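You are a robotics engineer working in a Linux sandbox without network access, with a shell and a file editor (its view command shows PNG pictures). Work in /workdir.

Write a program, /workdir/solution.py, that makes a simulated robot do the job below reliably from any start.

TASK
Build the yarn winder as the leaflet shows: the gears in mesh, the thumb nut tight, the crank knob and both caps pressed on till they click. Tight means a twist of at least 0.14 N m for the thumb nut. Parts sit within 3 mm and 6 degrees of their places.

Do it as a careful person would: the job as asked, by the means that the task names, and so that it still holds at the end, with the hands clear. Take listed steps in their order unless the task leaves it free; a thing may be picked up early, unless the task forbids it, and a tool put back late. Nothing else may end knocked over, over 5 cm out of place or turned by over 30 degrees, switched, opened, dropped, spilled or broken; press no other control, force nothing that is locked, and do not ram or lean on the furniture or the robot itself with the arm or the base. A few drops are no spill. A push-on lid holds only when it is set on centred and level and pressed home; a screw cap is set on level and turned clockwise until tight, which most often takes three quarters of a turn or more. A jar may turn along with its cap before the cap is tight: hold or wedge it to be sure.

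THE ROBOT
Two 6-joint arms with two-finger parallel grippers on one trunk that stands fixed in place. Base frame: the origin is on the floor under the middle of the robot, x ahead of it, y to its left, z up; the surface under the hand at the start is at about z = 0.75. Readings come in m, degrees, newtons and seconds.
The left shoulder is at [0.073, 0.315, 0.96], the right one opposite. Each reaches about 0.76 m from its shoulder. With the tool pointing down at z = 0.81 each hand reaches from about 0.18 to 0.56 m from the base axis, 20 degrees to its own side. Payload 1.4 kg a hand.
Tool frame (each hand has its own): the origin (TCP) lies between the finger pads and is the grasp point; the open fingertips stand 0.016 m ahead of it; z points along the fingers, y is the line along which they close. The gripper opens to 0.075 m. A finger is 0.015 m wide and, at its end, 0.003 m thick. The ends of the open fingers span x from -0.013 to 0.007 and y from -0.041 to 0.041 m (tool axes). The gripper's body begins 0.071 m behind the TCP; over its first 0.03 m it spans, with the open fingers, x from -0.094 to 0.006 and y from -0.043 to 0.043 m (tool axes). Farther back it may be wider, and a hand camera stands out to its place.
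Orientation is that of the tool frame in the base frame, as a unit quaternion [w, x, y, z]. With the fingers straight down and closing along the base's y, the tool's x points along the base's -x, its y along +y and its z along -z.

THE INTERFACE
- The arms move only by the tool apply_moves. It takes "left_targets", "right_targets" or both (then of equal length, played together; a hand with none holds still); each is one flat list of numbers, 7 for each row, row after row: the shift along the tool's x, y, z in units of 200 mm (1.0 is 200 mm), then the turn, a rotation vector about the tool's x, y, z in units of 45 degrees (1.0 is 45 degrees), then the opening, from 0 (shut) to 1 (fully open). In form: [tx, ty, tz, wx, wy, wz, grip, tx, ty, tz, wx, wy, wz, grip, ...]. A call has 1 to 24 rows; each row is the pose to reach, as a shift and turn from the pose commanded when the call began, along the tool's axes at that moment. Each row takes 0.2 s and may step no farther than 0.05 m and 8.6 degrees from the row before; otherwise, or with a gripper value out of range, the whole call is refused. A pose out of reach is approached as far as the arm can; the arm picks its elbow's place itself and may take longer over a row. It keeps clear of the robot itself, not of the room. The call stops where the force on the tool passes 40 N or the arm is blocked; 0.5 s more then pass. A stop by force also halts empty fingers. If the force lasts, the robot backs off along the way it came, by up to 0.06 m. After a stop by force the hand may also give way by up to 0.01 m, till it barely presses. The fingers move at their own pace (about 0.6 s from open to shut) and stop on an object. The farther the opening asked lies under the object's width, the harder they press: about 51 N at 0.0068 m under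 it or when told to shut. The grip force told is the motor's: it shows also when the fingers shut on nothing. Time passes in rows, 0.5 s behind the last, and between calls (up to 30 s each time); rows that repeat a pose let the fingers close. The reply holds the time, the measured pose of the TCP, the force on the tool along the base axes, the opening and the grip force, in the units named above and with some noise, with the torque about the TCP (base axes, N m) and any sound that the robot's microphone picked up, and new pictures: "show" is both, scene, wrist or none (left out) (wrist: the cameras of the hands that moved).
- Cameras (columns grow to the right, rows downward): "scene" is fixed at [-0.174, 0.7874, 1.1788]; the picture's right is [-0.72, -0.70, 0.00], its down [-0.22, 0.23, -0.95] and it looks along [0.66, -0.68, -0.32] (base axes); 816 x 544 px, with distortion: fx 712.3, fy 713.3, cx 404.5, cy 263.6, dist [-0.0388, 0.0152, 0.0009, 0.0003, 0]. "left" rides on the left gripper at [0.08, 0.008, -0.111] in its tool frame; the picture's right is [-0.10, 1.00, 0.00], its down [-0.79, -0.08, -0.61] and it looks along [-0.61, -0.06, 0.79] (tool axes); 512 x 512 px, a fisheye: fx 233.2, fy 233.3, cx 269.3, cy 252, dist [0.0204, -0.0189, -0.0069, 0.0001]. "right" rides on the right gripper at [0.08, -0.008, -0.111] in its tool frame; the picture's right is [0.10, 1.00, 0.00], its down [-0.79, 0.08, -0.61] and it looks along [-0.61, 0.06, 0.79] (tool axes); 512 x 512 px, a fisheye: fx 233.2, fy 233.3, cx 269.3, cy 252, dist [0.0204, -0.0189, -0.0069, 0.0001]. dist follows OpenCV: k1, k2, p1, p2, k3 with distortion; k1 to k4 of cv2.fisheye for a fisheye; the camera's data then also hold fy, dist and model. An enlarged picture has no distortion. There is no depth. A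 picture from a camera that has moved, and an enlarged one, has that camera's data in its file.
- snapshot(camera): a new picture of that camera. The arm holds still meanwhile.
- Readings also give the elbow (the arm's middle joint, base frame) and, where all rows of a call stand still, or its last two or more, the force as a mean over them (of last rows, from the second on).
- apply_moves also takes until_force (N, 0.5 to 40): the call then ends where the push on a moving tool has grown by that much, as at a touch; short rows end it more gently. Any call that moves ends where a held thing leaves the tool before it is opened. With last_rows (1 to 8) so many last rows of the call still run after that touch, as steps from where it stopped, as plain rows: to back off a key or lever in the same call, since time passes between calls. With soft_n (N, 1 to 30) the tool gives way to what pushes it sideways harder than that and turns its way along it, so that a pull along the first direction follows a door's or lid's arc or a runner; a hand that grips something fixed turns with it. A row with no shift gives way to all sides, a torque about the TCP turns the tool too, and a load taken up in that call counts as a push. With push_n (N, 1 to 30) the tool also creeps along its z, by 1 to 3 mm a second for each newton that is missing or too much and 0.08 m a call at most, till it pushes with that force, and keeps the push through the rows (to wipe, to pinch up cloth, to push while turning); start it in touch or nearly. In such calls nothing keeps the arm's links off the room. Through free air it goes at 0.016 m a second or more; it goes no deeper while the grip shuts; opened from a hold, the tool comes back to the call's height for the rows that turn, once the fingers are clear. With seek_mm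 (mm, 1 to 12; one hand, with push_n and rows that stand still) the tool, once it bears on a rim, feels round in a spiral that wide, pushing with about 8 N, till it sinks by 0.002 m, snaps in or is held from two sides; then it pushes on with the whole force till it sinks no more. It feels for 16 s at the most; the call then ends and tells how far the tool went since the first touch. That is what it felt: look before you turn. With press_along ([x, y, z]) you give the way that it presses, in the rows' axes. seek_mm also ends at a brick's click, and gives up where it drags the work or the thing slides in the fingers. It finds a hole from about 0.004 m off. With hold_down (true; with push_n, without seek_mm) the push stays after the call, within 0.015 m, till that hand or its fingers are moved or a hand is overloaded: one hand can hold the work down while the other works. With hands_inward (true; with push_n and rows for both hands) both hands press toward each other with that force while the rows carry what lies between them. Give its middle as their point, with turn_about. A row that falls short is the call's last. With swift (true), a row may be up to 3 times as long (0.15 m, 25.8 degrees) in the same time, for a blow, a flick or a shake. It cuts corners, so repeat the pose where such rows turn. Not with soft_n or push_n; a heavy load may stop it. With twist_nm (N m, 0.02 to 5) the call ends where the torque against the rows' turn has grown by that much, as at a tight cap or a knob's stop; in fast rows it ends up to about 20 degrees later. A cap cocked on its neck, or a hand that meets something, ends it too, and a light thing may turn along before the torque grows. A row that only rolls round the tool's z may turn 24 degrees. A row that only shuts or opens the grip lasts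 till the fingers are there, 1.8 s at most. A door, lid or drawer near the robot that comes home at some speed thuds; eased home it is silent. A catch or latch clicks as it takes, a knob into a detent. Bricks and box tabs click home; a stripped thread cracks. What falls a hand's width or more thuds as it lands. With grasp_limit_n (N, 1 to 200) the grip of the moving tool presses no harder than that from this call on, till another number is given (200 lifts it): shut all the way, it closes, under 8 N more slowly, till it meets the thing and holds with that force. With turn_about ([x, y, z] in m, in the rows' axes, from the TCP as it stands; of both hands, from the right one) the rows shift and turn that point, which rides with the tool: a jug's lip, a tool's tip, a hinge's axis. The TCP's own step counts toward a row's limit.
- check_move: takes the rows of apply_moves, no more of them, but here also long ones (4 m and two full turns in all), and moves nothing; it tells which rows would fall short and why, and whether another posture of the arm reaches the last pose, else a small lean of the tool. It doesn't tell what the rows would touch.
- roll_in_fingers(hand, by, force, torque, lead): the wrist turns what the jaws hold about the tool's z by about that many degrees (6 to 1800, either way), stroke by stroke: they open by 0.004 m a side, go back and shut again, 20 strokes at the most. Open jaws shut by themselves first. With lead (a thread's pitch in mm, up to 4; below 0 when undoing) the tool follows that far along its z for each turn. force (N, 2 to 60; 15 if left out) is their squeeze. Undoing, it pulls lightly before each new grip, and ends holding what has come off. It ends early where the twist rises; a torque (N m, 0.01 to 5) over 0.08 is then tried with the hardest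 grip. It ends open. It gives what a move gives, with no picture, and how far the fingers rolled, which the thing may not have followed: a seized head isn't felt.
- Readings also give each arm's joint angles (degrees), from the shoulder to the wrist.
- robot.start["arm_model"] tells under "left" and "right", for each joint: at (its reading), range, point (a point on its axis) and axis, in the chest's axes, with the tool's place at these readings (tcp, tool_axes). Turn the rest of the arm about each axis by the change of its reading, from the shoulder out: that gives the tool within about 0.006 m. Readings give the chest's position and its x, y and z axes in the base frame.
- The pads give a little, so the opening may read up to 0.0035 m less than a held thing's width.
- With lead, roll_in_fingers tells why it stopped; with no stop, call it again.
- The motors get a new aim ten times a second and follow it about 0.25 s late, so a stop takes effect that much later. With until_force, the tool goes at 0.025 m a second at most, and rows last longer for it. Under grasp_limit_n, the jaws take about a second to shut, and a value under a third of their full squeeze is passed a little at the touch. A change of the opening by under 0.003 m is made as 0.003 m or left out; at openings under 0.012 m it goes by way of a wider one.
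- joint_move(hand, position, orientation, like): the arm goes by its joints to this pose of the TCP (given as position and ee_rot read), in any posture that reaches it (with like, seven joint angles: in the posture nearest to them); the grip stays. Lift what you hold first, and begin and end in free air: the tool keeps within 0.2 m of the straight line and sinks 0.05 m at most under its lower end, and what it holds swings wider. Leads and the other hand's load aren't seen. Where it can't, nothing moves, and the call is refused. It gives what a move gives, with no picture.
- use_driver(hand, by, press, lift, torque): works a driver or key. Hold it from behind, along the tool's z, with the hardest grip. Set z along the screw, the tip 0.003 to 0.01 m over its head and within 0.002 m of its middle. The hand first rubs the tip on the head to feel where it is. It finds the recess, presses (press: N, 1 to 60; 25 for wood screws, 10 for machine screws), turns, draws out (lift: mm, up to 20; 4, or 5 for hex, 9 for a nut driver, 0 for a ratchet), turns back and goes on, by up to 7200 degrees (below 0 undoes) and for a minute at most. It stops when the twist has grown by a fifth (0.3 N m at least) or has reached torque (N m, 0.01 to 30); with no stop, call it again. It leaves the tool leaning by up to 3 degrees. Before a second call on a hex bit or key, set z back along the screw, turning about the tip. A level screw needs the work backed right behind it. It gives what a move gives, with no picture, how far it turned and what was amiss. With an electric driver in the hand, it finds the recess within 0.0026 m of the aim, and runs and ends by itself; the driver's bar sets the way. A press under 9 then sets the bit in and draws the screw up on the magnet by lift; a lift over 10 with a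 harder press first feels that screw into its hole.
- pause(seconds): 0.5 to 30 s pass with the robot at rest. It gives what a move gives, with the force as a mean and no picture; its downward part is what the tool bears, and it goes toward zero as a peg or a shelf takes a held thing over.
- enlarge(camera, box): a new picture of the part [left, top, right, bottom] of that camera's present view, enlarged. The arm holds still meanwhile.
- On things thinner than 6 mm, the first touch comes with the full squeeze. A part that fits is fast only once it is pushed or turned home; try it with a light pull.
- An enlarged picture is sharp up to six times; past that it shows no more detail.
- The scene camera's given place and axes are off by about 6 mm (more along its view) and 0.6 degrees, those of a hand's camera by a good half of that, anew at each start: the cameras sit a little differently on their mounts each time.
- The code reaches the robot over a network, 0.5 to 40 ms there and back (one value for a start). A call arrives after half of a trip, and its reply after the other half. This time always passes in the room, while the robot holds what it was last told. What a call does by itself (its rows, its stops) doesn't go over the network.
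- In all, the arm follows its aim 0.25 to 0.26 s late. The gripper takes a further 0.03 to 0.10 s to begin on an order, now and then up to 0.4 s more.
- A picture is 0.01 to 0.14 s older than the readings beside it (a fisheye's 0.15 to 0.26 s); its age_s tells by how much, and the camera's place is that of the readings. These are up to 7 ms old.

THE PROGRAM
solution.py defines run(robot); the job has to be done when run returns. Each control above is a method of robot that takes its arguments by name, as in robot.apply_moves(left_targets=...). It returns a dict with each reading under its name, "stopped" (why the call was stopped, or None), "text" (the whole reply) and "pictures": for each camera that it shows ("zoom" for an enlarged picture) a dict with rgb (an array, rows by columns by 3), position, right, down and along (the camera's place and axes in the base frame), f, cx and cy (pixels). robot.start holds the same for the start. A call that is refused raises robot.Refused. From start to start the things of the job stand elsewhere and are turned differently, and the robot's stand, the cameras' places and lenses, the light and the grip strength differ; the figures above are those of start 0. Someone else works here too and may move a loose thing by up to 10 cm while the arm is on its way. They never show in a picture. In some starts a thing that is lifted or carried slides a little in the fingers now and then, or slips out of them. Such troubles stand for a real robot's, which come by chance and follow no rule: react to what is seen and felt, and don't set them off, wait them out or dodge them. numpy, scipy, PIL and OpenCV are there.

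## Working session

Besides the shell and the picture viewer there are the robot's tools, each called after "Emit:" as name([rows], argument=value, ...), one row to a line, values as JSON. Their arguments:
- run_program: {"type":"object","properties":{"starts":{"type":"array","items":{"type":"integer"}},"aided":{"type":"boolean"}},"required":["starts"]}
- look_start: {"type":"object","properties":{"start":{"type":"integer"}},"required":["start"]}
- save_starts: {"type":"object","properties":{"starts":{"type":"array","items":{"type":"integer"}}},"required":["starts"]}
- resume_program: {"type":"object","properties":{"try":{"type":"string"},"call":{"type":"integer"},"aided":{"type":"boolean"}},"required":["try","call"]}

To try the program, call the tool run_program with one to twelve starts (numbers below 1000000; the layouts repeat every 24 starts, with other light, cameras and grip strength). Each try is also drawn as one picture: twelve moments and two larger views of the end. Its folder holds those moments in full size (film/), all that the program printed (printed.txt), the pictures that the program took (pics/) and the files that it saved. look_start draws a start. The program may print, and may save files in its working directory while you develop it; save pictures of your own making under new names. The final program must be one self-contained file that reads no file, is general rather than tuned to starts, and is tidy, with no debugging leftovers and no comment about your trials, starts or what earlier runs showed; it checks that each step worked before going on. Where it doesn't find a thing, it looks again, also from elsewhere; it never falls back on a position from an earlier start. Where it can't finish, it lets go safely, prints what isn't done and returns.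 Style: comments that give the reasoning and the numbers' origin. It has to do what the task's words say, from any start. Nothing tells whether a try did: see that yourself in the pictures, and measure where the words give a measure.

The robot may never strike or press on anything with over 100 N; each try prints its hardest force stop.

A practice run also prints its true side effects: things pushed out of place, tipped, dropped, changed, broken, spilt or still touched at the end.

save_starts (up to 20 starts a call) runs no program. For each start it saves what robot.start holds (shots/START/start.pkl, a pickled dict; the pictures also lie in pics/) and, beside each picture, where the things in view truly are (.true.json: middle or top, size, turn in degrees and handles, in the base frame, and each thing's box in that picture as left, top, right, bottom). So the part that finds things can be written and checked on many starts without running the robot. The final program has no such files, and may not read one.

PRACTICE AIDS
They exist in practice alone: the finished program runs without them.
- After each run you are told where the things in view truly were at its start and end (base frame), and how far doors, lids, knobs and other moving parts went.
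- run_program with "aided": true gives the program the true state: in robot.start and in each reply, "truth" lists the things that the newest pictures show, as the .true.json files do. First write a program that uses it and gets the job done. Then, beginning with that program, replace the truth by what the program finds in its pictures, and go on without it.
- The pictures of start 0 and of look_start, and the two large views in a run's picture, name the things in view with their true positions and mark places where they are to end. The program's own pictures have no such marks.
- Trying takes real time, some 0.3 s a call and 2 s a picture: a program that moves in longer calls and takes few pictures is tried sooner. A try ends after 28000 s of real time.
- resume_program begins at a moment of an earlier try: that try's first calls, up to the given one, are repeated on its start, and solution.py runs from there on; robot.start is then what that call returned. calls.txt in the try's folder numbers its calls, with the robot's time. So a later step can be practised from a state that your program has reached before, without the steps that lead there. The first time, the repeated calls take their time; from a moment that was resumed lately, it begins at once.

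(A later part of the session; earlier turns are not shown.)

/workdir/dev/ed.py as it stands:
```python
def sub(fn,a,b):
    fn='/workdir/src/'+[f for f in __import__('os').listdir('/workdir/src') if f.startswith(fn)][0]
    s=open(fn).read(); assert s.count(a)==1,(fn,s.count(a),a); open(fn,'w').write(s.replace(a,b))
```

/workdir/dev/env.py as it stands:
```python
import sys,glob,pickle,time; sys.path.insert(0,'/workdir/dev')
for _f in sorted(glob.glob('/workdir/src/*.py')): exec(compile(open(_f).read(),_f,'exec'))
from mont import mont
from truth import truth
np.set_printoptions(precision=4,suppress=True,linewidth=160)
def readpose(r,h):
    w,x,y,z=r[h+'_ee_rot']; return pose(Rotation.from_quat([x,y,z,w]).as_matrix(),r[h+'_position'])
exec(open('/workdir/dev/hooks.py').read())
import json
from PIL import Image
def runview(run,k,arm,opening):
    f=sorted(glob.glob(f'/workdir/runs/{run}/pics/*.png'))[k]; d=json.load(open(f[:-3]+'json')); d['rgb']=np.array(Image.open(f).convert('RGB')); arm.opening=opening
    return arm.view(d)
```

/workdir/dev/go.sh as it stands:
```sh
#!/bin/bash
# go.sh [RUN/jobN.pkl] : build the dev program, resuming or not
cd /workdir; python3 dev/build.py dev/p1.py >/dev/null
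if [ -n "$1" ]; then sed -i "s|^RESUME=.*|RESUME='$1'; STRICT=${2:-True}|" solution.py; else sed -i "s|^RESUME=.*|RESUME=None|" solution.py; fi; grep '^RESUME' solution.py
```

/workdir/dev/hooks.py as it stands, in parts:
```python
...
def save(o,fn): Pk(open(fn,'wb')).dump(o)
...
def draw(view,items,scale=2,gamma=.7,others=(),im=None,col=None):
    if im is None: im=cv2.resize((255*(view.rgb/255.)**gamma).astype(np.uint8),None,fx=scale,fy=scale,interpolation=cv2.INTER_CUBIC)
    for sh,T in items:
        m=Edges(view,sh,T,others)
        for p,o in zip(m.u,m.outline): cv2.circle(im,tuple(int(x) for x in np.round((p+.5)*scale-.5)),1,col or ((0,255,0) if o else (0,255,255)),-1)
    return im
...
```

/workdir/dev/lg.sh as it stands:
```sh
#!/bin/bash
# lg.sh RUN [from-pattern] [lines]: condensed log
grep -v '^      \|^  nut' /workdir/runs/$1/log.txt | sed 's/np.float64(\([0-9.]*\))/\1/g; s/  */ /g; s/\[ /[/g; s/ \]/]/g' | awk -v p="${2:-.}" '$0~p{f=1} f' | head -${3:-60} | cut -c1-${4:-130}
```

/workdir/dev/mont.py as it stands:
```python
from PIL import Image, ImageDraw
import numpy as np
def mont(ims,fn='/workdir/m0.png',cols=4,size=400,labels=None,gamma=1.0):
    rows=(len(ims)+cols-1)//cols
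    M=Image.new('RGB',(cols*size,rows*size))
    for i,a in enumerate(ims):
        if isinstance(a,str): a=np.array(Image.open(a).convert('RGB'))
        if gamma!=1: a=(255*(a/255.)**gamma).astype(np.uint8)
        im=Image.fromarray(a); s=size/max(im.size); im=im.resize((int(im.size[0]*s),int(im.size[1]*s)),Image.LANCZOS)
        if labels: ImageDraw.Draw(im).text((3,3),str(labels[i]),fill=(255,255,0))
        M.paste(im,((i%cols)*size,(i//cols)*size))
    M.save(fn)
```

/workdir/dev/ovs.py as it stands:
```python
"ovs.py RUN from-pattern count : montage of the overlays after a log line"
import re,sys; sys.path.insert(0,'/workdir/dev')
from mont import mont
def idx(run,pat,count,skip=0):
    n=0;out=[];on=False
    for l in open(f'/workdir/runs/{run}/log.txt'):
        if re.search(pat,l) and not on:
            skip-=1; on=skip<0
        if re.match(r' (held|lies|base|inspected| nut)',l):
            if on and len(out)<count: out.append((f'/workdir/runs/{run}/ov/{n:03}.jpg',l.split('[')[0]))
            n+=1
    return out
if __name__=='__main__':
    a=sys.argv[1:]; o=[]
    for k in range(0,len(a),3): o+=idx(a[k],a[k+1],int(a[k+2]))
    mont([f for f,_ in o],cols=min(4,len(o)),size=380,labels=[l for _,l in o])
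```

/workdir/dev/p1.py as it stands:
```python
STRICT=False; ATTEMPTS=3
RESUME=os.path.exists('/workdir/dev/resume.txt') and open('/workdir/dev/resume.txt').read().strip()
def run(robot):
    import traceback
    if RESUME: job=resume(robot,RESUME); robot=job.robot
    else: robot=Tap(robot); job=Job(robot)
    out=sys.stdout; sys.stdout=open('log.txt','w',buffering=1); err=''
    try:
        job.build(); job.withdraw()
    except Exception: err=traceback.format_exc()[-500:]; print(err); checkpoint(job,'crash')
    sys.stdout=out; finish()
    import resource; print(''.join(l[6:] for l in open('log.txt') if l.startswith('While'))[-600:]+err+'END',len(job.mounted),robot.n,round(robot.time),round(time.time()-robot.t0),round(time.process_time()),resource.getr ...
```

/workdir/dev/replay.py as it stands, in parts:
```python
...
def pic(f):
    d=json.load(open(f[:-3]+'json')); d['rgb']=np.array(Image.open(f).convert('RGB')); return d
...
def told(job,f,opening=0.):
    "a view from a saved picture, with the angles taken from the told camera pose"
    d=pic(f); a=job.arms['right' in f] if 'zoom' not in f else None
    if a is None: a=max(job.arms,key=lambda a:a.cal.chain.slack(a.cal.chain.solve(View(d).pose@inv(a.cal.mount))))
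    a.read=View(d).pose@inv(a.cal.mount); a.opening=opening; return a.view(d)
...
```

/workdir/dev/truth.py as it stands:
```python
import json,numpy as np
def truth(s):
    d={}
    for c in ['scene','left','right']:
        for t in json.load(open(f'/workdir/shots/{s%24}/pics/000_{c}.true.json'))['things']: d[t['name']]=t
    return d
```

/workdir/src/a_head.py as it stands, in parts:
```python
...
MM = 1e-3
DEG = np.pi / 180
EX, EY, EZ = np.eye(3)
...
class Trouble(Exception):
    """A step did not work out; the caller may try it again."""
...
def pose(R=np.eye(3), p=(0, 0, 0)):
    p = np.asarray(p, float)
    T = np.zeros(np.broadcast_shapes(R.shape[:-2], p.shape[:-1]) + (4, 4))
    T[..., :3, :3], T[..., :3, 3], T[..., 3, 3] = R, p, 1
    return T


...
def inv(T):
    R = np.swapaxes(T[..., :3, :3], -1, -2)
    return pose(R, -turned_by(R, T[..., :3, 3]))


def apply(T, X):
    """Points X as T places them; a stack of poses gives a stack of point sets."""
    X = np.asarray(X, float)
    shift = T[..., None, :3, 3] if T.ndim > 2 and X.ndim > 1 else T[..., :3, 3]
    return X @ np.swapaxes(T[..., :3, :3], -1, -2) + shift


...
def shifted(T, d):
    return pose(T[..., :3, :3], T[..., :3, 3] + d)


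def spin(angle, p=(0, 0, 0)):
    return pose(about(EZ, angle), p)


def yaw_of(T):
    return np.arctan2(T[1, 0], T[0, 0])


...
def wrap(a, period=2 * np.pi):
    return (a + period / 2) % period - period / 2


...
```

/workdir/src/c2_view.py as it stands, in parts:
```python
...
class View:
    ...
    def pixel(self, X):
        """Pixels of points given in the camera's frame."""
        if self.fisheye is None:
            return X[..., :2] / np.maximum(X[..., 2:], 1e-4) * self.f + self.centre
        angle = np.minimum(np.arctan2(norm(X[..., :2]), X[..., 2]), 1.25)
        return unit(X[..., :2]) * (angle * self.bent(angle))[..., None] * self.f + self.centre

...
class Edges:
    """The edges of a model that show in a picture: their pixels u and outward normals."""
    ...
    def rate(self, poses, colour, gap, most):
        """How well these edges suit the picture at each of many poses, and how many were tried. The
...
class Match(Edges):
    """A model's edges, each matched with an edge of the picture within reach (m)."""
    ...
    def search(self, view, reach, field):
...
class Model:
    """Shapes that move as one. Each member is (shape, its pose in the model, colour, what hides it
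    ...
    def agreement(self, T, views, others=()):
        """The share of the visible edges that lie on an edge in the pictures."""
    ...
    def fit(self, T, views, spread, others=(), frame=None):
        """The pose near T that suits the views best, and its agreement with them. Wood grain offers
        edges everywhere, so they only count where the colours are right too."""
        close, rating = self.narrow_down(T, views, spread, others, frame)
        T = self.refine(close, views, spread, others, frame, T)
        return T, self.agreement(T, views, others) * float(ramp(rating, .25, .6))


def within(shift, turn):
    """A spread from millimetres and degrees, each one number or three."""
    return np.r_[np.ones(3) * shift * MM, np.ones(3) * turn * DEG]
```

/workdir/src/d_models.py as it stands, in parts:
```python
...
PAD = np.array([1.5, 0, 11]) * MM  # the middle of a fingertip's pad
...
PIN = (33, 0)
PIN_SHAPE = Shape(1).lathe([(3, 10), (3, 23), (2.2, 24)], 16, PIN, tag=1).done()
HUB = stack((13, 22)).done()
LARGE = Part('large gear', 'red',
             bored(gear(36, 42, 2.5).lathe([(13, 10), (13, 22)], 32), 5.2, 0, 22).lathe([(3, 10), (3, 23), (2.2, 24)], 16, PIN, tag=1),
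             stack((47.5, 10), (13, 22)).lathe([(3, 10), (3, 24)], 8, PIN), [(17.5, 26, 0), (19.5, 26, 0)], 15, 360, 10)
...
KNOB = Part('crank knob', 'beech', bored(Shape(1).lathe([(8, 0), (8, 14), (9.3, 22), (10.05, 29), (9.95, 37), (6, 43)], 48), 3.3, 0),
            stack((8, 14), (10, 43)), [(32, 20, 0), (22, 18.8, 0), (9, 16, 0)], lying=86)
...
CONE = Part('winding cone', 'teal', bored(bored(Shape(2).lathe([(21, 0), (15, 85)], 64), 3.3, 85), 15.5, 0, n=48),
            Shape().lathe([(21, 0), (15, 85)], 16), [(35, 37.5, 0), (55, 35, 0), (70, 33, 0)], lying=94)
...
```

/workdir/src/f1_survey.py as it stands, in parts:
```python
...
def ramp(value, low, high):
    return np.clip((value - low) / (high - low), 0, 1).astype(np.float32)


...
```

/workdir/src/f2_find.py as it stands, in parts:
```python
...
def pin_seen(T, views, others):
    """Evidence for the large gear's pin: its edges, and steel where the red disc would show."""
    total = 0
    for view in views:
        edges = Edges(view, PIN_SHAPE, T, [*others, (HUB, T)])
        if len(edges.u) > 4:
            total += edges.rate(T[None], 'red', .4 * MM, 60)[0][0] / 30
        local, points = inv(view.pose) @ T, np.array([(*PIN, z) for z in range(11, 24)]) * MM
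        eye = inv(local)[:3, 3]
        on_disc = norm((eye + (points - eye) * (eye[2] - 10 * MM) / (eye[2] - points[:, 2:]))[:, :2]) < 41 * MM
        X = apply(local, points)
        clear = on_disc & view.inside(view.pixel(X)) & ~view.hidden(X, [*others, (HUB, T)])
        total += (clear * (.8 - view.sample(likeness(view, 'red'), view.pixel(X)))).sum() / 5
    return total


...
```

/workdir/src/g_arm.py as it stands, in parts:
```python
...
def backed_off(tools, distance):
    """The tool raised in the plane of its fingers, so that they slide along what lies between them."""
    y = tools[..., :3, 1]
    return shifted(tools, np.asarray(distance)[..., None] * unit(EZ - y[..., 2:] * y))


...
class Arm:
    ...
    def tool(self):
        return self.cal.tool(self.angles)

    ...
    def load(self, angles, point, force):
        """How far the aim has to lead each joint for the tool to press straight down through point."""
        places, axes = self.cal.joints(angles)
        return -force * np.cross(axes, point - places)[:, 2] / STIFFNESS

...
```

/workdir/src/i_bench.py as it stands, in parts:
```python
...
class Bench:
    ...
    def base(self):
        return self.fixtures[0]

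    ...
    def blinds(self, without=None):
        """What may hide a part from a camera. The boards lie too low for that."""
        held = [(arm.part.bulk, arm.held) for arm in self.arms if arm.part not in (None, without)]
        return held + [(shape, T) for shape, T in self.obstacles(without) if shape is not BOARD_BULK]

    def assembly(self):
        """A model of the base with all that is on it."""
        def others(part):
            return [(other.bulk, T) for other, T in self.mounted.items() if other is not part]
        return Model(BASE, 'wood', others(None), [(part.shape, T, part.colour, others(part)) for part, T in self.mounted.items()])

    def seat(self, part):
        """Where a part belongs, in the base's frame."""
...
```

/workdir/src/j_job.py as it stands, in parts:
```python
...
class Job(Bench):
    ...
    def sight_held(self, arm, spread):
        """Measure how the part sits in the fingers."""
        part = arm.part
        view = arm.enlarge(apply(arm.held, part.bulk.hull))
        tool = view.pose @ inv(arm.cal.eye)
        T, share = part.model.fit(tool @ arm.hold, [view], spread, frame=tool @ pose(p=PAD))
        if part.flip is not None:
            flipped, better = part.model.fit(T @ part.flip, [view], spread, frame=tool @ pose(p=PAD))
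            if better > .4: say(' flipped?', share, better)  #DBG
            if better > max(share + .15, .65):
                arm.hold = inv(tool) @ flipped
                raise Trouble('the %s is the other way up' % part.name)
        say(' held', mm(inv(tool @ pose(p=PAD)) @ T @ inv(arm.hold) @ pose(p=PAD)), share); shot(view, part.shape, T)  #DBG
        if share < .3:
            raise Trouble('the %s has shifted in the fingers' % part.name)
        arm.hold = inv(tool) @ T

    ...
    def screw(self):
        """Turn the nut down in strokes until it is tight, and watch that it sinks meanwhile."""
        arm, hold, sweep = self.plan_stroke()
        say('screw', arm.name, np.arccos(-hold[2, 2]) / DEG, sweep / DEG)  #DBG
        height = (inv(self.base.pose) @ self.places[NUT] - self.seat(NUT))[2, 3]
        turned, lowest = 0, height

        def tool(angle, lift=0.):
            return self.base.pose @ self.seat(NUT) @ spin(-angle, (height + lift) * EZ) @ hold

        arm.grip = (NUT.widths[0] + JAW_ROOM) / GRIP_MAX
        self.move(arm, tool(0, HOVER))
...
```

View /workdir/m0.png

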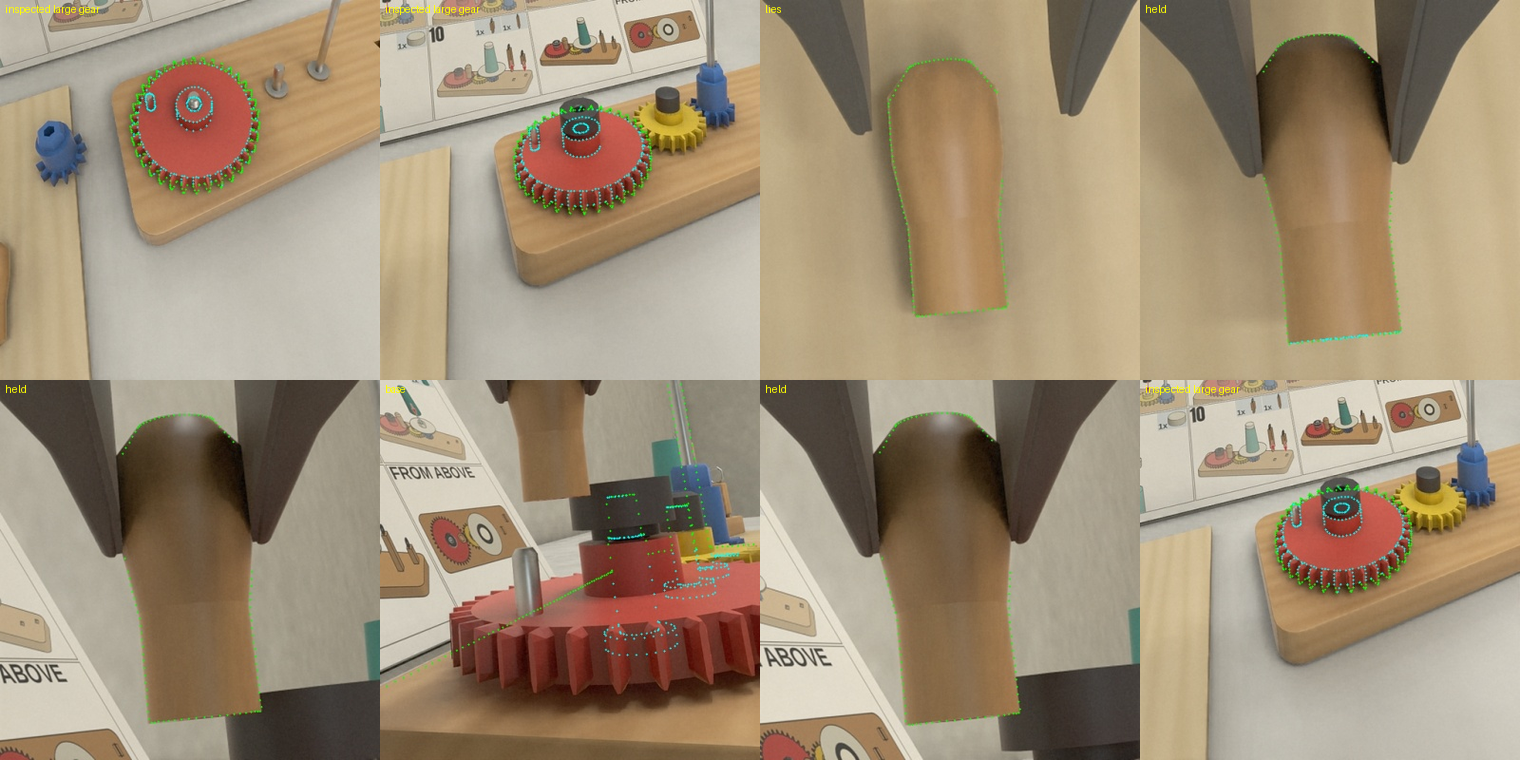

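```bash
cd /workdir; export OMP_NUM_THREADS=1; cat > dev/tpin.py <<'EOF'
exec(open('/workdir/dev/replay.py').read())
def zoom_files(run):
    fs=sorted(glob.glob(f'/workdir/runs/{run}/pics/*zoom.png'),key=lambda f:int(os.path.basename(f).split('_')[0])); return fs
def after(run,call,count):
    "zoom pictures taken after that call"
    calls=[l.split() for l in open(f'/workdir/runs/{run}/calls.txt')]
    n=sum(1 for c in calls if c[0].isdigit() and int(c[0])<=call and c[-1]=='enlarge')
    return zoom_files(run)[n:n+count]
def case(run):
    log=open(f'/workdir/runs/{run}/log.txt').read(); import re
    m=re.search(r'checkpoint (\d+) axle cap',log)
    if not m: return
    call=int(m[1]); job=load(f'/workdir/runs/{run}/job{call}.pkl'); fs=after(run,call,4)
    V=[told(job,f) for f in fs]; out=[]
    for pair in (V[:2],V[2:]):
        B,q=job.assembly().fit(job.base.pose,pair,within((3,3,1.5),(.15,.15,1)))
        for v in pair: v.pose=job.base.pose@inv(B)@v.pose
    return job,V
if __name__=='__main__':
    job,V=case(sys.argv[1]); T=job.base.pose@job.mounted[LARGE]; others=job.blinds(LARGE); views=V[1::2]
    T,q=LARGE.model.fit(T,views,within(.6,(1,1,2)),others); print(q,yaw_of(inv(job.base.pose)@T)/DEG)
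    for v in V: print(np.array([pin_seen(T@spin(k*10*DEG),[v],others) for k in range(-3,4)]))
    ims=[]
    for v in V:
        im=draw(v,[(PIN_SHAPE,T)],4); u=(v.pixel(apply(inv(v.pose)@T,np.r_[PIN,17]*MM))*4).astype(int); u=np.clip(u,200,im.shape[0]-200)
        ims.append(im[u[1]-200:u[1]+200,u[0]-200:u[0]+200][::-1,::-1])
    mont(ims,size=330)
EOF
python3 dev/tpin.py 044_start36
```

```text
0.5559208643627193 150.15088803069148
[ 0.04  0.06  0.36  1.71  1.5   0.82 -0.15]
[ 0.08  0.17  0.25  1.67  1.68  0.96 -0.03]
[0.   0.   0.   0.01 0.06 1.   1.24]
[0.   0.   0.   0.01 0.15 1.09 1.32]
```

View /workdir/m0.png

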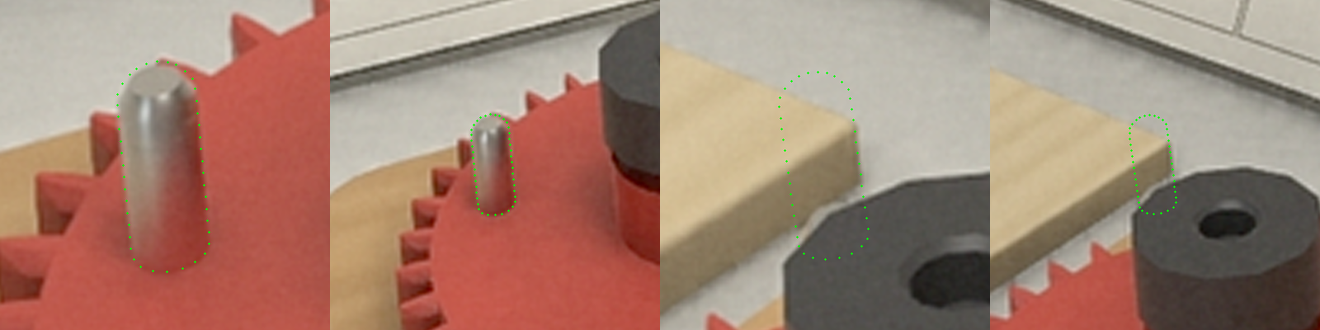

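```bash
cd /workdir; export OMP_NUM_THREADS=1; cat > dev/tpin.py <<'EOF'
exec(open('/workdir/dev/replay.py').read())
import re
def zoom_map(run):
    "call number -> zoom file"
    fs=sorted(glob.glob(f'/workdir/runs/{run}/pics/*zoom.png'),key=lambda f:int(os.path.basename(f).split('_')[0]))
    ns=[int(c[0]) for c in (l.split() for l in open(f'/workdir/runs/{run}/calls.txt')) if c[0].isdigit() and c[-1]=='enlarge']
    return dict(zip(ns,fs))
def moves(run):
    M={}
    for l in open(f'/workdir/runs/{run}/calls.log'):
        m=re.match(r'(\d+) (\w+) rows (\d+) lag \[(.*?)\] at \[(.*?)\]',l); M[int(m[1])]=(m[2]=='right',np.array(m[5].split(),float)*DEG)
    return M
def view_at(job,Z,M,n,opening=0.):
    side,at=M[max(k for k in M if k<n)]; a=job.arms[side]; a.read=a.cal.chain.tool(at); a.opening=opening; return a.view(pic(Z[n]))
def case(run,tag):
    m=re.search(r'checkpoint (\d+) '+tag,open(f'/workdir/runs/{run}/log.txt').read())
    if not m: return
    call=int(m[1]); job=load(f'/workdir/runs/{run}/job{call}.pkl'); Z,M=zoom_map(run),moves(run)
    ns=[n for n in Z if n<=call][-4:]; V=[view_at(job,Z,M,n) for n in ns]
    for pair in (V[:2],V[2:]):
        B,q=job.assembly().fit(job.base.pose,pair,within((3,3,1.5),(.15,.15,1)))
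        for v in pair: v.pose=job.base.pose@inv(B)@v.pose
    others=job.blinds(LARGE); T,q=LARGE.model.fit(job.base.pose@job.mounted[LARGE],V[1::2],within(.6,(1,1,2)),others)
    return run,tag,T,V[1::2],others,q
if __name__=='__main__':
    C=[case(os.path.basename(d),tag) for d in sorted(glob.glob('/workdir/runs/04[34]_start*')) for tag in ('large gear','thumb nut')]
    save([c for c in C if c],'/workdir/dev/pins.pkl')
EOF
time python3 dev/tpin.py; cat > dev/t.py <<'EOF'
exec(open('/workdir/dev/env.py').read())
C=load('/workdir/dev/pins.pkl')
def new(T,views,others):
    total=0
    for view in views:
        m=Match(view,PIN_SHAPE,T,.7*MM,[*others,(HUB,T)])
        close=np.exp(-.5*(m.offset/np.maximum(.7,.25*MM*m.scale))**2)*ramp(m.contrast,.02,.08)
        total+=(m.expected*close).sum()/(m.expected.sum()+10)
    return total
for run,tag,T,V,others,q in C:
    out=[]
    for f in (pin_seen,new):
        s=np.array([f(T@spin(k*10*DEG),V,others) for k in range(36)]); k=s[1:].argmax()+1
        out.append(f'{s[0]:.2f} {s[0]-s[k]:+.2f} @{wrap(k,36):+.0f}')
    print(run[4:],tag[:5],f'{q:.2f}',' | '.join(out))
EOF
python3 dev/t.py
```

```text
start24 large 0.82 5.47 +3.04 @-1 | 1.05 +0.60 @-1
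start24 thumb 0.89 5.12 +3.67 @-1 | 1.26 +0.83 @-10
start25 large 0.82 2.70 +0.96 @-1 | 1.29 +0.98 @-11
start25 thumb 0.81 2.69 +1.14 @-1 | 1.26 +0.97 @+1
start26 large 0.73 4.43 +2.70 @-1 | 1.14 +0.80 @+1
start26 thumb 0.83 4.30 +2.51 @-1 | 1.10 +0.83 @+1
start27 large 0.77 5.85 +3.64 @+1 | 0.85 +0.54 @+1
start27 thumb 0.75 -0.64 -5.87 @+3 | 0.09 -0.98 @+3
start28 large 0.78 5.82 +5.95 @-1 | 0.93 +0.60 @+1
start28 thumb 0.75 5.60 +3.46 @-1 | 0.82 +0.44 @+1
start29 large 0.80 4.62 +4.22 @-1 | 1.05 +0.64 @-1
start29 thumb 0.84 4.15 +2.78 @+1 | 1.04 +0.67 @-1
start30 large 0.86 5.92 +5.68 @-17 | 0.98 +0.65 @+16
start30 thumb 0.85 5.84 +5.55 @+16 | 0.88 +0.54 @+14
start31 large 0.82 2.32 +1.08 @-1 | 1.29 +0.83 @-1
start31 thumb 0.87 5.73 +4.45 @+1 | 0.90 +0.50 @-1
start32 large 0.81 5.65 +3.35 @+1 | 1.03 +0.46 @+1
start32 thumb 0.83 5.74 +3.51 @+1 | 1.00 +0.47 @+1
start35 large 0.87 2.52 +1.54 @+1 | 1.37 +0.74 @+1
start35 thumb 0.85 2.59 +1.81 @+1 | 1.43 +0.86 @+1
start41 large 0.84 5.49 +4.31 @-1 | 0.95 +0.53 @-1
start41 thumb 0.85 5.67 +4.04 @-1 | 0.92 +0.58 @-1
start42 large 0.85 3.56 +1.51 @-1 | 1.35 +0.97 @+1
start42 thumb 0.83 5.88 +5.54 @+17 | 0.92 +0.64 @+1
start33 large 0.80 5.87 +4.06 @+1 | 0.94 +0.65 @-1
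start33 thumb 0.82 5.86 +4.15 @+1 | 0.82 +0.41 @-1
start34 large 0.82 5.52 +5.29 @+16 | 1.09 +0.76 @-1
start36 large 0.86 2.30 +1.84 @+1 | 1.31 +0.97 @-1
start36 thumb 0.86 1.80 +1.59 @+1 | 0.93 +0.62 @+1
start39 large 0.83 2.49 +0.86 @-1 | 1.26 +0.99 @+1
start39 thumb 0.81 2.44 +1.08 @-1 | 1.10 +0.80 @+1
start43 large 0.86 5.72 +3.24 @-1 | 1.19 +0.58 @+1
start43 thumb 0.87 5.72 +3.25 @-1 | 1.18 +0.57 @+1
start46 large 0.79 5.82 +3.31 @-1 | 0.90 +0.30 @-1
start46 thumb 0.82 5.83 +3.38 @-1 | 0.92 +0.36 @-1
start47 large 0.79 5.76 +4.01 @-1 | 0.90 +0.67 @-1
start47 thumb 0.82 5.71 +3.71 @-1 | 0.90 +0.44 @-17
start50 large 0.86 4.35 +2.65 @-1 | 1.22 +1.00 @-8
start50 thumb 0.87 4.43 +2.71 @-1 | 1.20 +0.78 @+1
start51 large 0.83 5.88 +4.06 @+1 | 0.88 +0.49 @-1
start51 thumb 0.81 5.87 +4.17 @+1 | 0.87 +0.46 @-1
start59 large 0.88 2.93 +1.87 @-1 | 1.36 +0.83 @-1
start59 thumb 0.89 2.73 +2.62 @-1 | 1.28 +0.88 @-1
real	0m41.709s
user	0m37.650s
sys	0m3.889s
```

```bash
cd /workdir; export OMP_NUM_THREADS=1; cat > /tmp/e.py <<'EOF'
exec(open('/workdir/dev/ed.py').read())
sub('f2',"""    \"\"\"Evidence for the large gear's pin: its edges, and steel where the red disc would show.\"\"\"
    total = 0
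    for view in views:
        edges = Edges(view, PIN_SHAPE, T, [*others, (HUB, T)])
        if len(edges.u) > 4:
            total += edges.rate(T[None], 'red', .4 * MM, 60)[0][0] / 30
""","""    \"\"\"Evidence for the large gear's pin: its edges, and steel where the red disc would show.\"\"\"
    total = 0
    for view in views:
        edges = Edges(view, PIN_SHAPE, T, [*others, (HUB, T)])
        if len(edges.u) > 4:
            total += edges.rate(T[None], 'red', .4 * MM, 60)[0][0] / 30
        if len(edges.u) > 20:  # only its ends tell it from a pin one tooth further along the line of sight
            total += 3 * Model(PIN_SHAPE, 'red').agreement(T, [view], [*others, (HUB, T)])
""")
EOF
python3 /tmp/e.py; cat > dev/t2.py <<'EOF'
__name__='x'; exec(open('/workdir/dev/tpin.py').read())
def case2(run):
    m=re.search(r'checkpoint (\d+) axle cap',open(f'/workdir/runs/{run}/log.txt').read())
    if not m: return
    call=int(m[1]); job=load(f'/workdir/runs/{run}/job{call}.pkl'); Z,M=zoom_map(run),moves(run)
    ns=[n for n in Z if n>call][:4]; V=[view_at(job,Z,M,n) for n in ns]
    for pair in (V[:2],V[2:]):
        B,q=job.assembly().fit(job.base.pose,pair,within((3,3,1.5),(.15,.15,1)))
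        for v in pair: v.pose=job.base.pose@inv(B)@v.pose
    others=job.blinds(LARGE); T,q=LARGE.model.fit(job.base.pose@job.mounted[LARGE],V[1::2],within(.6,(1,1,2)),others)
    return run,'re',T,V[1::2],others,q
C=[case2(os.path.basename(d)) for d in sorted(glob.glob('/workdir/runs/044_start*'))]
C=[c for c in C if c]+load('/workdir/dev/pins.pkl')
out=[]
for run,tag,T,V,others,q in C:
    s=np.array([pin_seen(T@spin(k*10*DEG),V,others) for k in range(36)]); k=s[1:].argmax()+1
    out.append(f'{run[-2:]}{tag[:2]} {s[0]:.1f}{s[0]-s[k]:+.1f}@{wrap(k,36):.0f}')
print(' | '.join(out))
EOF
python3 dev/t2.py
```

```text
33re 9.7+7.7@17 | 36re 4.1+1.4@1 | 39re 7.6+3.7@1 | 43re 9.8+5.0@1 | 46re 9.4+4.5@-1 | 47re 9.7+6.0@-1 | 50re 8.5+5.4@-1 | 51re 10.1+6.1@1 | 59re 6.0+5.0@-1 | 24la 9.1+5.1@-1 | 24th 9.5+6.6@-1 | 25la 7.2+4.6@-1 | 25th 7.1+4.7@-1 | 26la 8.4+5.9@-1 | 26th 8.1+5.2@-1 | 27la 8.8+5.3@1 | 27th 0.2-8.7@3 | 28la 9.0+7.8@-1 | 28th 8.5+5.1@1 | 29la 8.3+5.4@-1 | 29th 7.7+4.6@1 | 30la 9.3+7.2@16 | 30th 8.9+7.0@14 | 31la 6.9+3.7@-1 | 31th 8.9+5.8@1 | 32la 9.2+4.4@1 | 32th 9.2+4.6@1 | 35la 7.3+3.9@1 | 35th 7.6+4.7@1 | 41la 8.8+5.8@-1 | 41th 8.9+5.8@-1 | 42la 8.3+4.9@-1 | 42th 9.0+7.6@13 | 33la 9.1+6.0@1 | 33th 8.7+5.8@1 | 34la 9.3+7.9@-1 | 36la 6.9+4.9@1 | 36th 3.8+1.8@1 | 39la 6.9+4.4@-1 | 39th 6.4+4.7@-1 | 43la 9.8+5.4@1 | 43th 9.8+5.3@1 | 46la 8.9+3.9@-1 | 46th 9.0+4.3@-1 | 47la 8.9+6.0@-1 | 47th 8.8+5.6@-1 | 50la 8.6+5.9@-1 | 50th 8.6+5.8@-1 | 51la 8.9+5.3@1 | 51th 8.9+5.6@1 | 59la 7.6+4.4@-1 | 59th 7.2+5.5@-1
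```

```bash
cd /workdir; export OMP_NUM_THREADS=1; cat > dev/t2.py <<'EOF'
__name__='x'; exec(open('/workdir/dev/tpin.py').read())
for d in sorted(glob.glob('/workdir/runs/04[34]_start*')):
    run=os.path.basename(d); log=open(d+'/log.txt').read()
    m=re.search(r'checkpoint (\d+) axle cap',log)
    if not m: continue
    call=int(m[1]); L=log[m.end():].split('\n')[1:]; k=0; ok=False
    for l in L:
        if l.startswith((' mate','While',' via')): ok=l.startswith(' mate'); break
        k+=2*l.startswith(' base')+l.startswith((' held',' lies'))
    if not ok: continue
    job=load(f'{d}/job{call}.pkl'); Z,M=zoom_map(run),moves(run)
    V=[view_at(job,Z,M,n,.0187) for n in [n for n in Z if n>call][k-2:k]]
    knob=[(KNOB.bulk,shifted(job.base.pose@job.seat(KNOB),22*MM*EZ))]
    job.base.pose,q=job.assembly().fit(job.base.pose,V,within((3,3,1.5),(.15,.15,1)),knob)
    others=job.blinds(LARGE)+knob; T,q2=LARGE.model.fit(job.base.pose@job.mounted[LARGE],V,within(.4,(.3,.3,1.6)),others)
    print(run[-2:],round(q,2),round(q2,2),np.array([pin_seen(T@spin(k*10*DEG),V,others) for k in range(-3,4)]).round(1))
EOF
python3 dev/t2.py
```

```text
24 0.74 0.76 [0.  1.4 2.5 3.6 0.  0.  0. ]
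25 0.7 0.71 [0. 0. 0. 0. 0. 0. 0.]
27 0.69 0.75 [0.  0.  0.  0.  0.2 0.1 0. ]
29 0.68 0.81 [3.6 3.3 2.8 6.2 3.  3.  1.6]
30 0.74 0.83 [ 0.   0.   0.   1.3 -0.4  0.   0. ]
31 0.76 0.85 [3.6 3.2 7.1 0.2 0.  0.  0. ]
32 0.68 0.74 [4.2 2.9 4.3 9.5 5.6 5.1 4. ]
35 0.75 0.85 [0.4 0.  0.  0.  0.  0.  1.5]
41 0.64 0.71 [3.5 3.7 4.  8.8 3.7 2.5 2.6]
42 0.77 0.84 [ 1.3  4.3  5.9 10.4  5.4  4.3  2.5]
36 0.78 0.89 [3.5 3.6 5.  8.6 5.4 3.6 2.8]
39 0.81 0.84 [ 0.1  0.6  0.3  0.4 -0.1  0.1 -0.2]
43 0.83 0.89 [ 0.  -0.8  0.   0.   0.   0.   0. ]
47 0.75 0.83 [2.7 4.5 3.8 7.6 4.9 4.6 5.4]
51 0.67 0.82 [ 0.2 -0.6  0.2  0.   0.   0.   0. ]
59 0.68 0.82 [0.  0.  0.  0.  1.3 1.9 2.9]
```

```bash
cd /workdir; export OMP_NUM_THREADS=1; dev/lg.sh 043_start31 'checkpoint.*axle cap' 30 150 | grep -v '^ gear'; python3 dev/ovs.py 043_start31 'grasp crank knob' 4
```

```text
[checkpoint 639 axle cap 1261 s]
grasp crank knob left 0 -60.0 3.62
 lies [-0.77 -0.93 -0.62 0.93 -0.03 0.01] 0.77
 gripped [-0.23 0.45 -0.35] 18.5 20.0
 held [-0.61 -0. 0.21 0.02 7.83 0.03] 0.49
 held [0.1 -0.02 0.07 0.04 -7.33 0.05] 0.71
 base [-1.6 -3.81 0.82] [0.04 -0.04 0.2] 0.78
 mate [0.01 -0.01 -0.01 -0.01 0. 0.] 0.87
 held [0.17 0. -0.02 0.03 -0.38 0.05] 0.78
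 base [-0.38 -0.36 -0.56] [0.04 -0.03 0.07] 0.8
 mate [0. 0.05 -0. -0. 0.01 -0.04] 0.87
 peck along/side/z [2.15 3.86 -12.49] [-0. 3.] 2.5 
 lower 0.0 3.5 [-1.93 -0.13 -0.43 0.38 0.69 -0.3] 
 pulse 8 [-1.02 -0.26 -0.8 -0.22 -0.39 -0.1] 
 pulse 12 [-0.83 0.08 -0.71 0.04 -0.37 -0.25] 
 pulse 16 [-0.92 0.39 -0.8 0.25 -0.62 -0.34] 
 pulse 20 [-1.69 0.88 -1.84 0.39 -0.4 -0.34] heard: snap
 lower 0.0 0 [-1.13 0.09 -0.72 0.17 -0.27 -0.36] 
 base [1.26 1.28 -0.19] [-0.01 -0. -0.07] 0.75
 base [-0.73 3.07 0.92] [0.02 -0.09 -0.28] 0.71
 knob turned -9.76 0.81
 inspected crank knob [-0.23 -0.01 0.45 0.34 -0.27 157.24] [0.81, 0.82, 0.68]
[checkpoint 675 crank knob 1342 s]
 base [0.24 -1.87 -0.02] [0.01 -0.01 0.24] 0.72
```

View /workdir/m0.png

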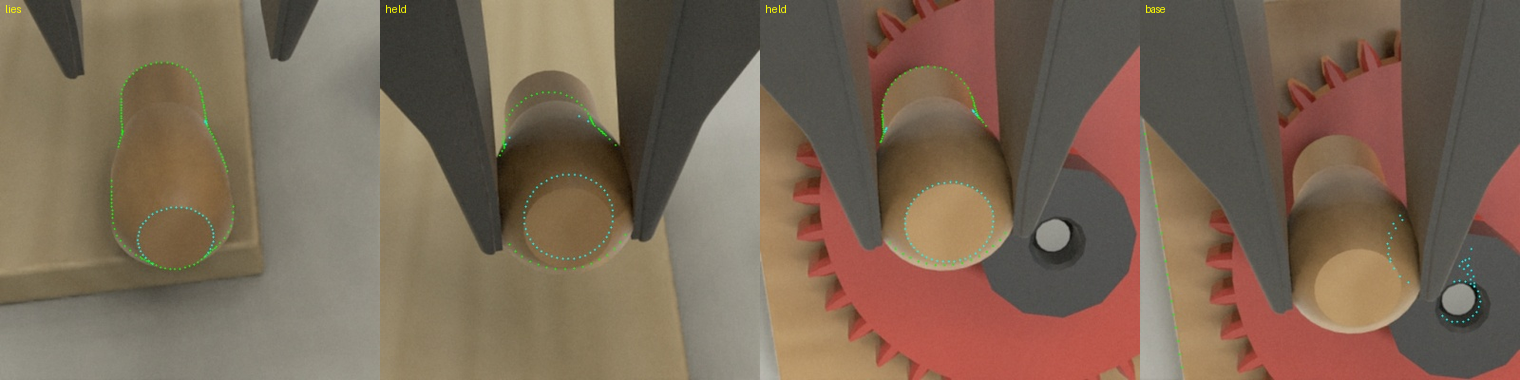

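```bash
cd /workdir; export OMP_NUM_THREADS=1; python3 dev/ovs.py 044_start39 'grasp winding cone' 2 044_start46 'grasp winding cone' 2; grep -h " held" runs/04[134]*/log.txt | awk '{q=$NF; if (q<0.55) print}' | cut -c1-80 | head -40; grep -A6 "^81[0-9] " runs/044_start39/calls.log | head -14 | cut -c1-200
```

```text
 held [-0.5  -0.   -0.28 -0.04  1.24  0.06] 0.51
 held [-0.01  0.05  0.13 -0.04  1.98  0.1 ] 0.38
 held [-0.19  0.58  0.51  0.68 -0.66 -0.56] 0.46
 held [-0.09 -0.    1.42 -0.14 -1.75  0.12] 0.44
 held [ 0.03  0.05 -1.29 -0.03  1.03  0.01] 0.33
 held [ 0.04  0.01 -0.17 -0.01 -0.05  0.  ] 0.37
 held [-0.59 -0.01  0.13  0.59  0.76 -0.81] 0.49
 held [-1.    0.04 -0.25  0.12  1.3  -0.04] 0.5
 held [-0.54  0.05  0.04  0.08  1.12 -0.05] 0.54
 held [-0.9   0.03 -0.77 -0.22  0.54  0.18] 0.51
 held [ 0.22  0.01 -0.11  0.06  0.43  0.01] 0.34
 held [-0.02 -0.02 -0.    0.05  0.19  0.01] 0.34
 held [-0.33 -0.   -0.02 -0.04  1.49  0.13] 0.31
 held [-0.36 -0.02 -0.31 -0.04  1.05  0.04] 0.53
 held [-0.61 -0.   -0.04  0.03  1.09  0.01] 0.54
 held [-0.96  0.02 -0.76 -0.    0.42 -0.01] 0.47
 held [-1.19  0.37 -0.81  0.12  0.05  0.07] 0.51
 held [-0.74  0.08 -0.48  0.41  1.16 -0.37] 0.48
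 held [ 0.94 -0.17 -0.12  0.11 -4.99 -0.17] 0.41
 held [-0.18 -0.11  0.68  0.01  6.25  0.06] 0.33
 held [-0.47 -0.02 -0.24  0.02  1.17 -0.03] 0.53
 held [ 0.58  0.09  0.17 -0.01  0.3  -0.  ] 0.39
 held [ 0.23  0.03 -0.08 -0.02  0.84 -0.  ] 0.3
 held [ 0.45  0.07  0.5   0.03 -0.25  0.02] 0.49
 held [ 0.02 -0.05 -0.02 -0.01  0.04 -0.01] 0.47
 held [-0.71  0.04 -0.21 -0.01 -1.01  0.04] 0.43
 held [-0.03  0.    0.21  0.01 -0.16 -0.  ] 0.53
 held [-0.42  0.13  1.12  0.02  0.54 -0.04] 0.46
 held [-0.61 -0.    0.21  0.02  7.83  0.03] 0.49
 held [-0.8   0.01  0.32  0.32 -0.64 -0.4 ] 0.44
 held [-0.59  0.02 -0.15 -0.02  1.02  0.03] 0.52
 held [-0.22 -0.07  0.67 -0.1   0.1   0.06] 0.53
 held [-0.04  0.03  0.25  0.06 -0.24 -0.06] 0.51
 held [-0.81  0.09 -0.03 -0.1   1.02  0.06] 0.49
 held [-0.26  0.48  0.78  0.77 -0.39 -0.64] 0.41
 held [-0.05 -0.05  0.09 -0.08 -0.24  0.06] 0.35
 held [-0.04 -0.01  0.1   0.01  0.01 -0.01] 0.35
 held [-2.33  0.14 -1.18 -0.48 -3.68  0.3 ] 0.52
 held [ 0.23  0.12 -0.25  0.68  0.89 -0.33] 0.5
 held [-1.08 -0.23 -0.07  0.03 -0.62 -0.04] 0.17
810 right rows 20 lag [ 0.16 -0.17 -0.47  0.52 -0.3  -0.1 ] at [21.16 32.74  9.15  5.2  -2.12  5.01] xyz [ 542.7 -115.7  857.4] slack 18 
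811 right rows 9 lag [-0.07 -0.23 -0.57  0.8   0.13 -0.16] at [21.1  34.1  10.08  3.23 -1.95  5.16] xyz [ 541.9 -116.   844.4] slack 36 
813 right rows 15 lag [-0.06 -0.43 -0.03  0.1  -0.07 -0.13] at [21.12 38.44 12.17 -3.2  -2.45  5.11] xyz [ 542.8 -117.   809.1] slack 36 
814 right rows 4 lag [-0.08 -0.4  -0.03 -0.06  0.02 -0.11] at [21.11 38.46 12.17 -3.36 -2.35  5.13] xyz [ 543.2 -116.7  809.2] slack 37 
815 right rows 6 lag [-0.04  0.57  0.32 -0.36 -0.04 -0.02] at [21.03 34.46 10.06  3.02 -2.36  5.07] xyz [ 542.7 -117.7  841.9] slack 36 
817 right rows 3 lag [-0.18  0.62  0.52 -0.38 -0.05 -0.03] at [20.84 33.13  9.11  5.83 -2.4   5.03] xyz [ 541.4 -120.2  852.8] slack 35 
818 right rows 8 lag [ 0.23 -0.32 -0.77 -0.79 -0.23  0.06] at [ 12.86   8.27  50.74 -13.62   2.24  -0.14] xyz [ 422.1 -210.9  840.4] slack 33 
819 right rows 8 lag [ 0.05 -1.43 -1.01 -2.05  0.17 -0.17] at [ 12.83   9.54  51.55 -18.07   2.39  -0.16] xyz [ 429.3 -209.   839.1] slack 32 
820 right rows 12 lag [-0.05 -2.68 -1.42 -5.43  0.26  0.04] at [ 12.74  11.78  52.43 -24.99   2.45   0.05] xyz [ 441.5 -206.5  838.2] slack 31 
821 right rows 4 lag [-0.02 -0.43 -0.1  -0.57  0.13 -0.01] at [ 12.77  14.03  53.74 -20.13   2.33   0.  ] xyz [ 411.1 -213.6  805.1] slack 31 
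822 right rows 11 lag [ 0.01 -0.06  0.58 -0.43  0.04  0.06] at [12.63 -2.7  43.85  6.12  2.49 -0.08] xyz [ 411.8 -213.9  901.6] slack 32 
823 right rows 15 lag [ 0.19 -0.43  0.45 -0.36 -0.13  0.26] at [-36.92   4.7    4.23  73.41   0.88  -5.44] xyz [ 284.1 -470.5 1000.5] slack 14 
824 left rows 11 lag [-0.04  0.28  0.62 -0.34  0.16 -0.26] at [14.13 21.47 -8.77 64.9  -2.46  9.25] xyz [426.6 392.1 966.4] slack 13 
826 left rows 12 lag [-0.1   0.01  0.   -0.04  0.39 -0.42] at [-2.38 19.32 -0.81 44.19 -4.14  6.77] xyz [489.4 275.2 955. ] slack 27 
```

View /workdir/m0.png

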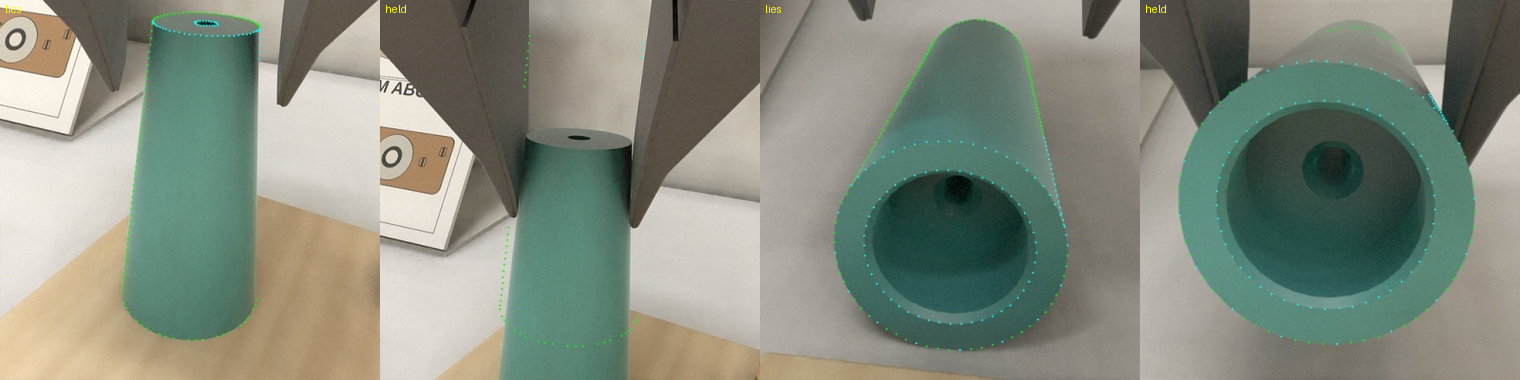

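```bash
cd /workdir; export OMP_NUM_THREADS=1; cat > /tmp/e.py <<'EOF'
exec(open('/workdir/dev/ed.py').read())
sub('j',"""        T, share = part.model.fit(tool @ arm.hold, [view], spread, frame=tool @ pose(p=PAD))
        if part.flip is not None:
            flipped, better = part.model.fit(T @ part.flip, [view], spread, frame=tool @ pose(p=PAD))
""","""
        def fit(T):
            return part.model.fit(T, [view], spread, frame=tool @ pose(p=PAD))

        T, share = fit(tool @ arm.hold)
        if share < .45:  # it may have slid down between the pads
            drops = np.arange(4 * MM, min(part.height, 45 * MM), 4 * MM)
            slid, better = max(map(fit, backed_off(tool, -drops) @ arm.hold), key=lambda found: found[1])
            say(' slid?', share, better)  #DBG
            if better > max(share + .2, .5):
                T, share = slid, better
        if part.flip is not None:
            flipped, better = fit(T @ part.flip)
""")
sub('j',"""        if share < .3:
            raise Trouble('the %s has shifted""","""        if share < .25:
            raise Trouble('the %s has shifted""")
EOF
python3 /tmp/e.py; sed -i 's/ATTEMPTS=3/ATTEMPTS=5/' dev/p1.py; sed -i "s/np.arccos(-hold\[2, 2\]) \/ DEG/angle_between(hold[:3, 2], -EZ) \/ DEG/" src/j_job.py
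cat > dev/t2.py <<'EOF'
__name__='x'; exec(open('/workdir/dev/tpin.py').read())
run='044_start39'; job=load(f'/workdir/runs/{run}/job808.pkl'); Z,M=zoom_map(run),moves(run)
a=job.arms[1]; v0=view_at(job,Z,M,812,.045); T=CONE.model.fit(job.places[CONE],[v0],within(2.5,(1,1,3)))[0]
a.read=a.cal.chain.tool(M[814][1]); a.part=CONE; a.hold=inv(a.tool)@T
v=view_at(job,Z,M,816,.0305); a.enlarge=lambda p:v
t0=time.time(); job.sight_held(a,within((2,.7,2),(1.5,4,1.5))); print(time.time()-t0)
EOF
python3 dev/t2.py; dev/go.sh
```

```text
 slid? 0.14 0.93
 held [20.7  -0.33 23.55  0.28 -0.33 -0.23] 0.93
0.23861098289489746
RESUME=None
```

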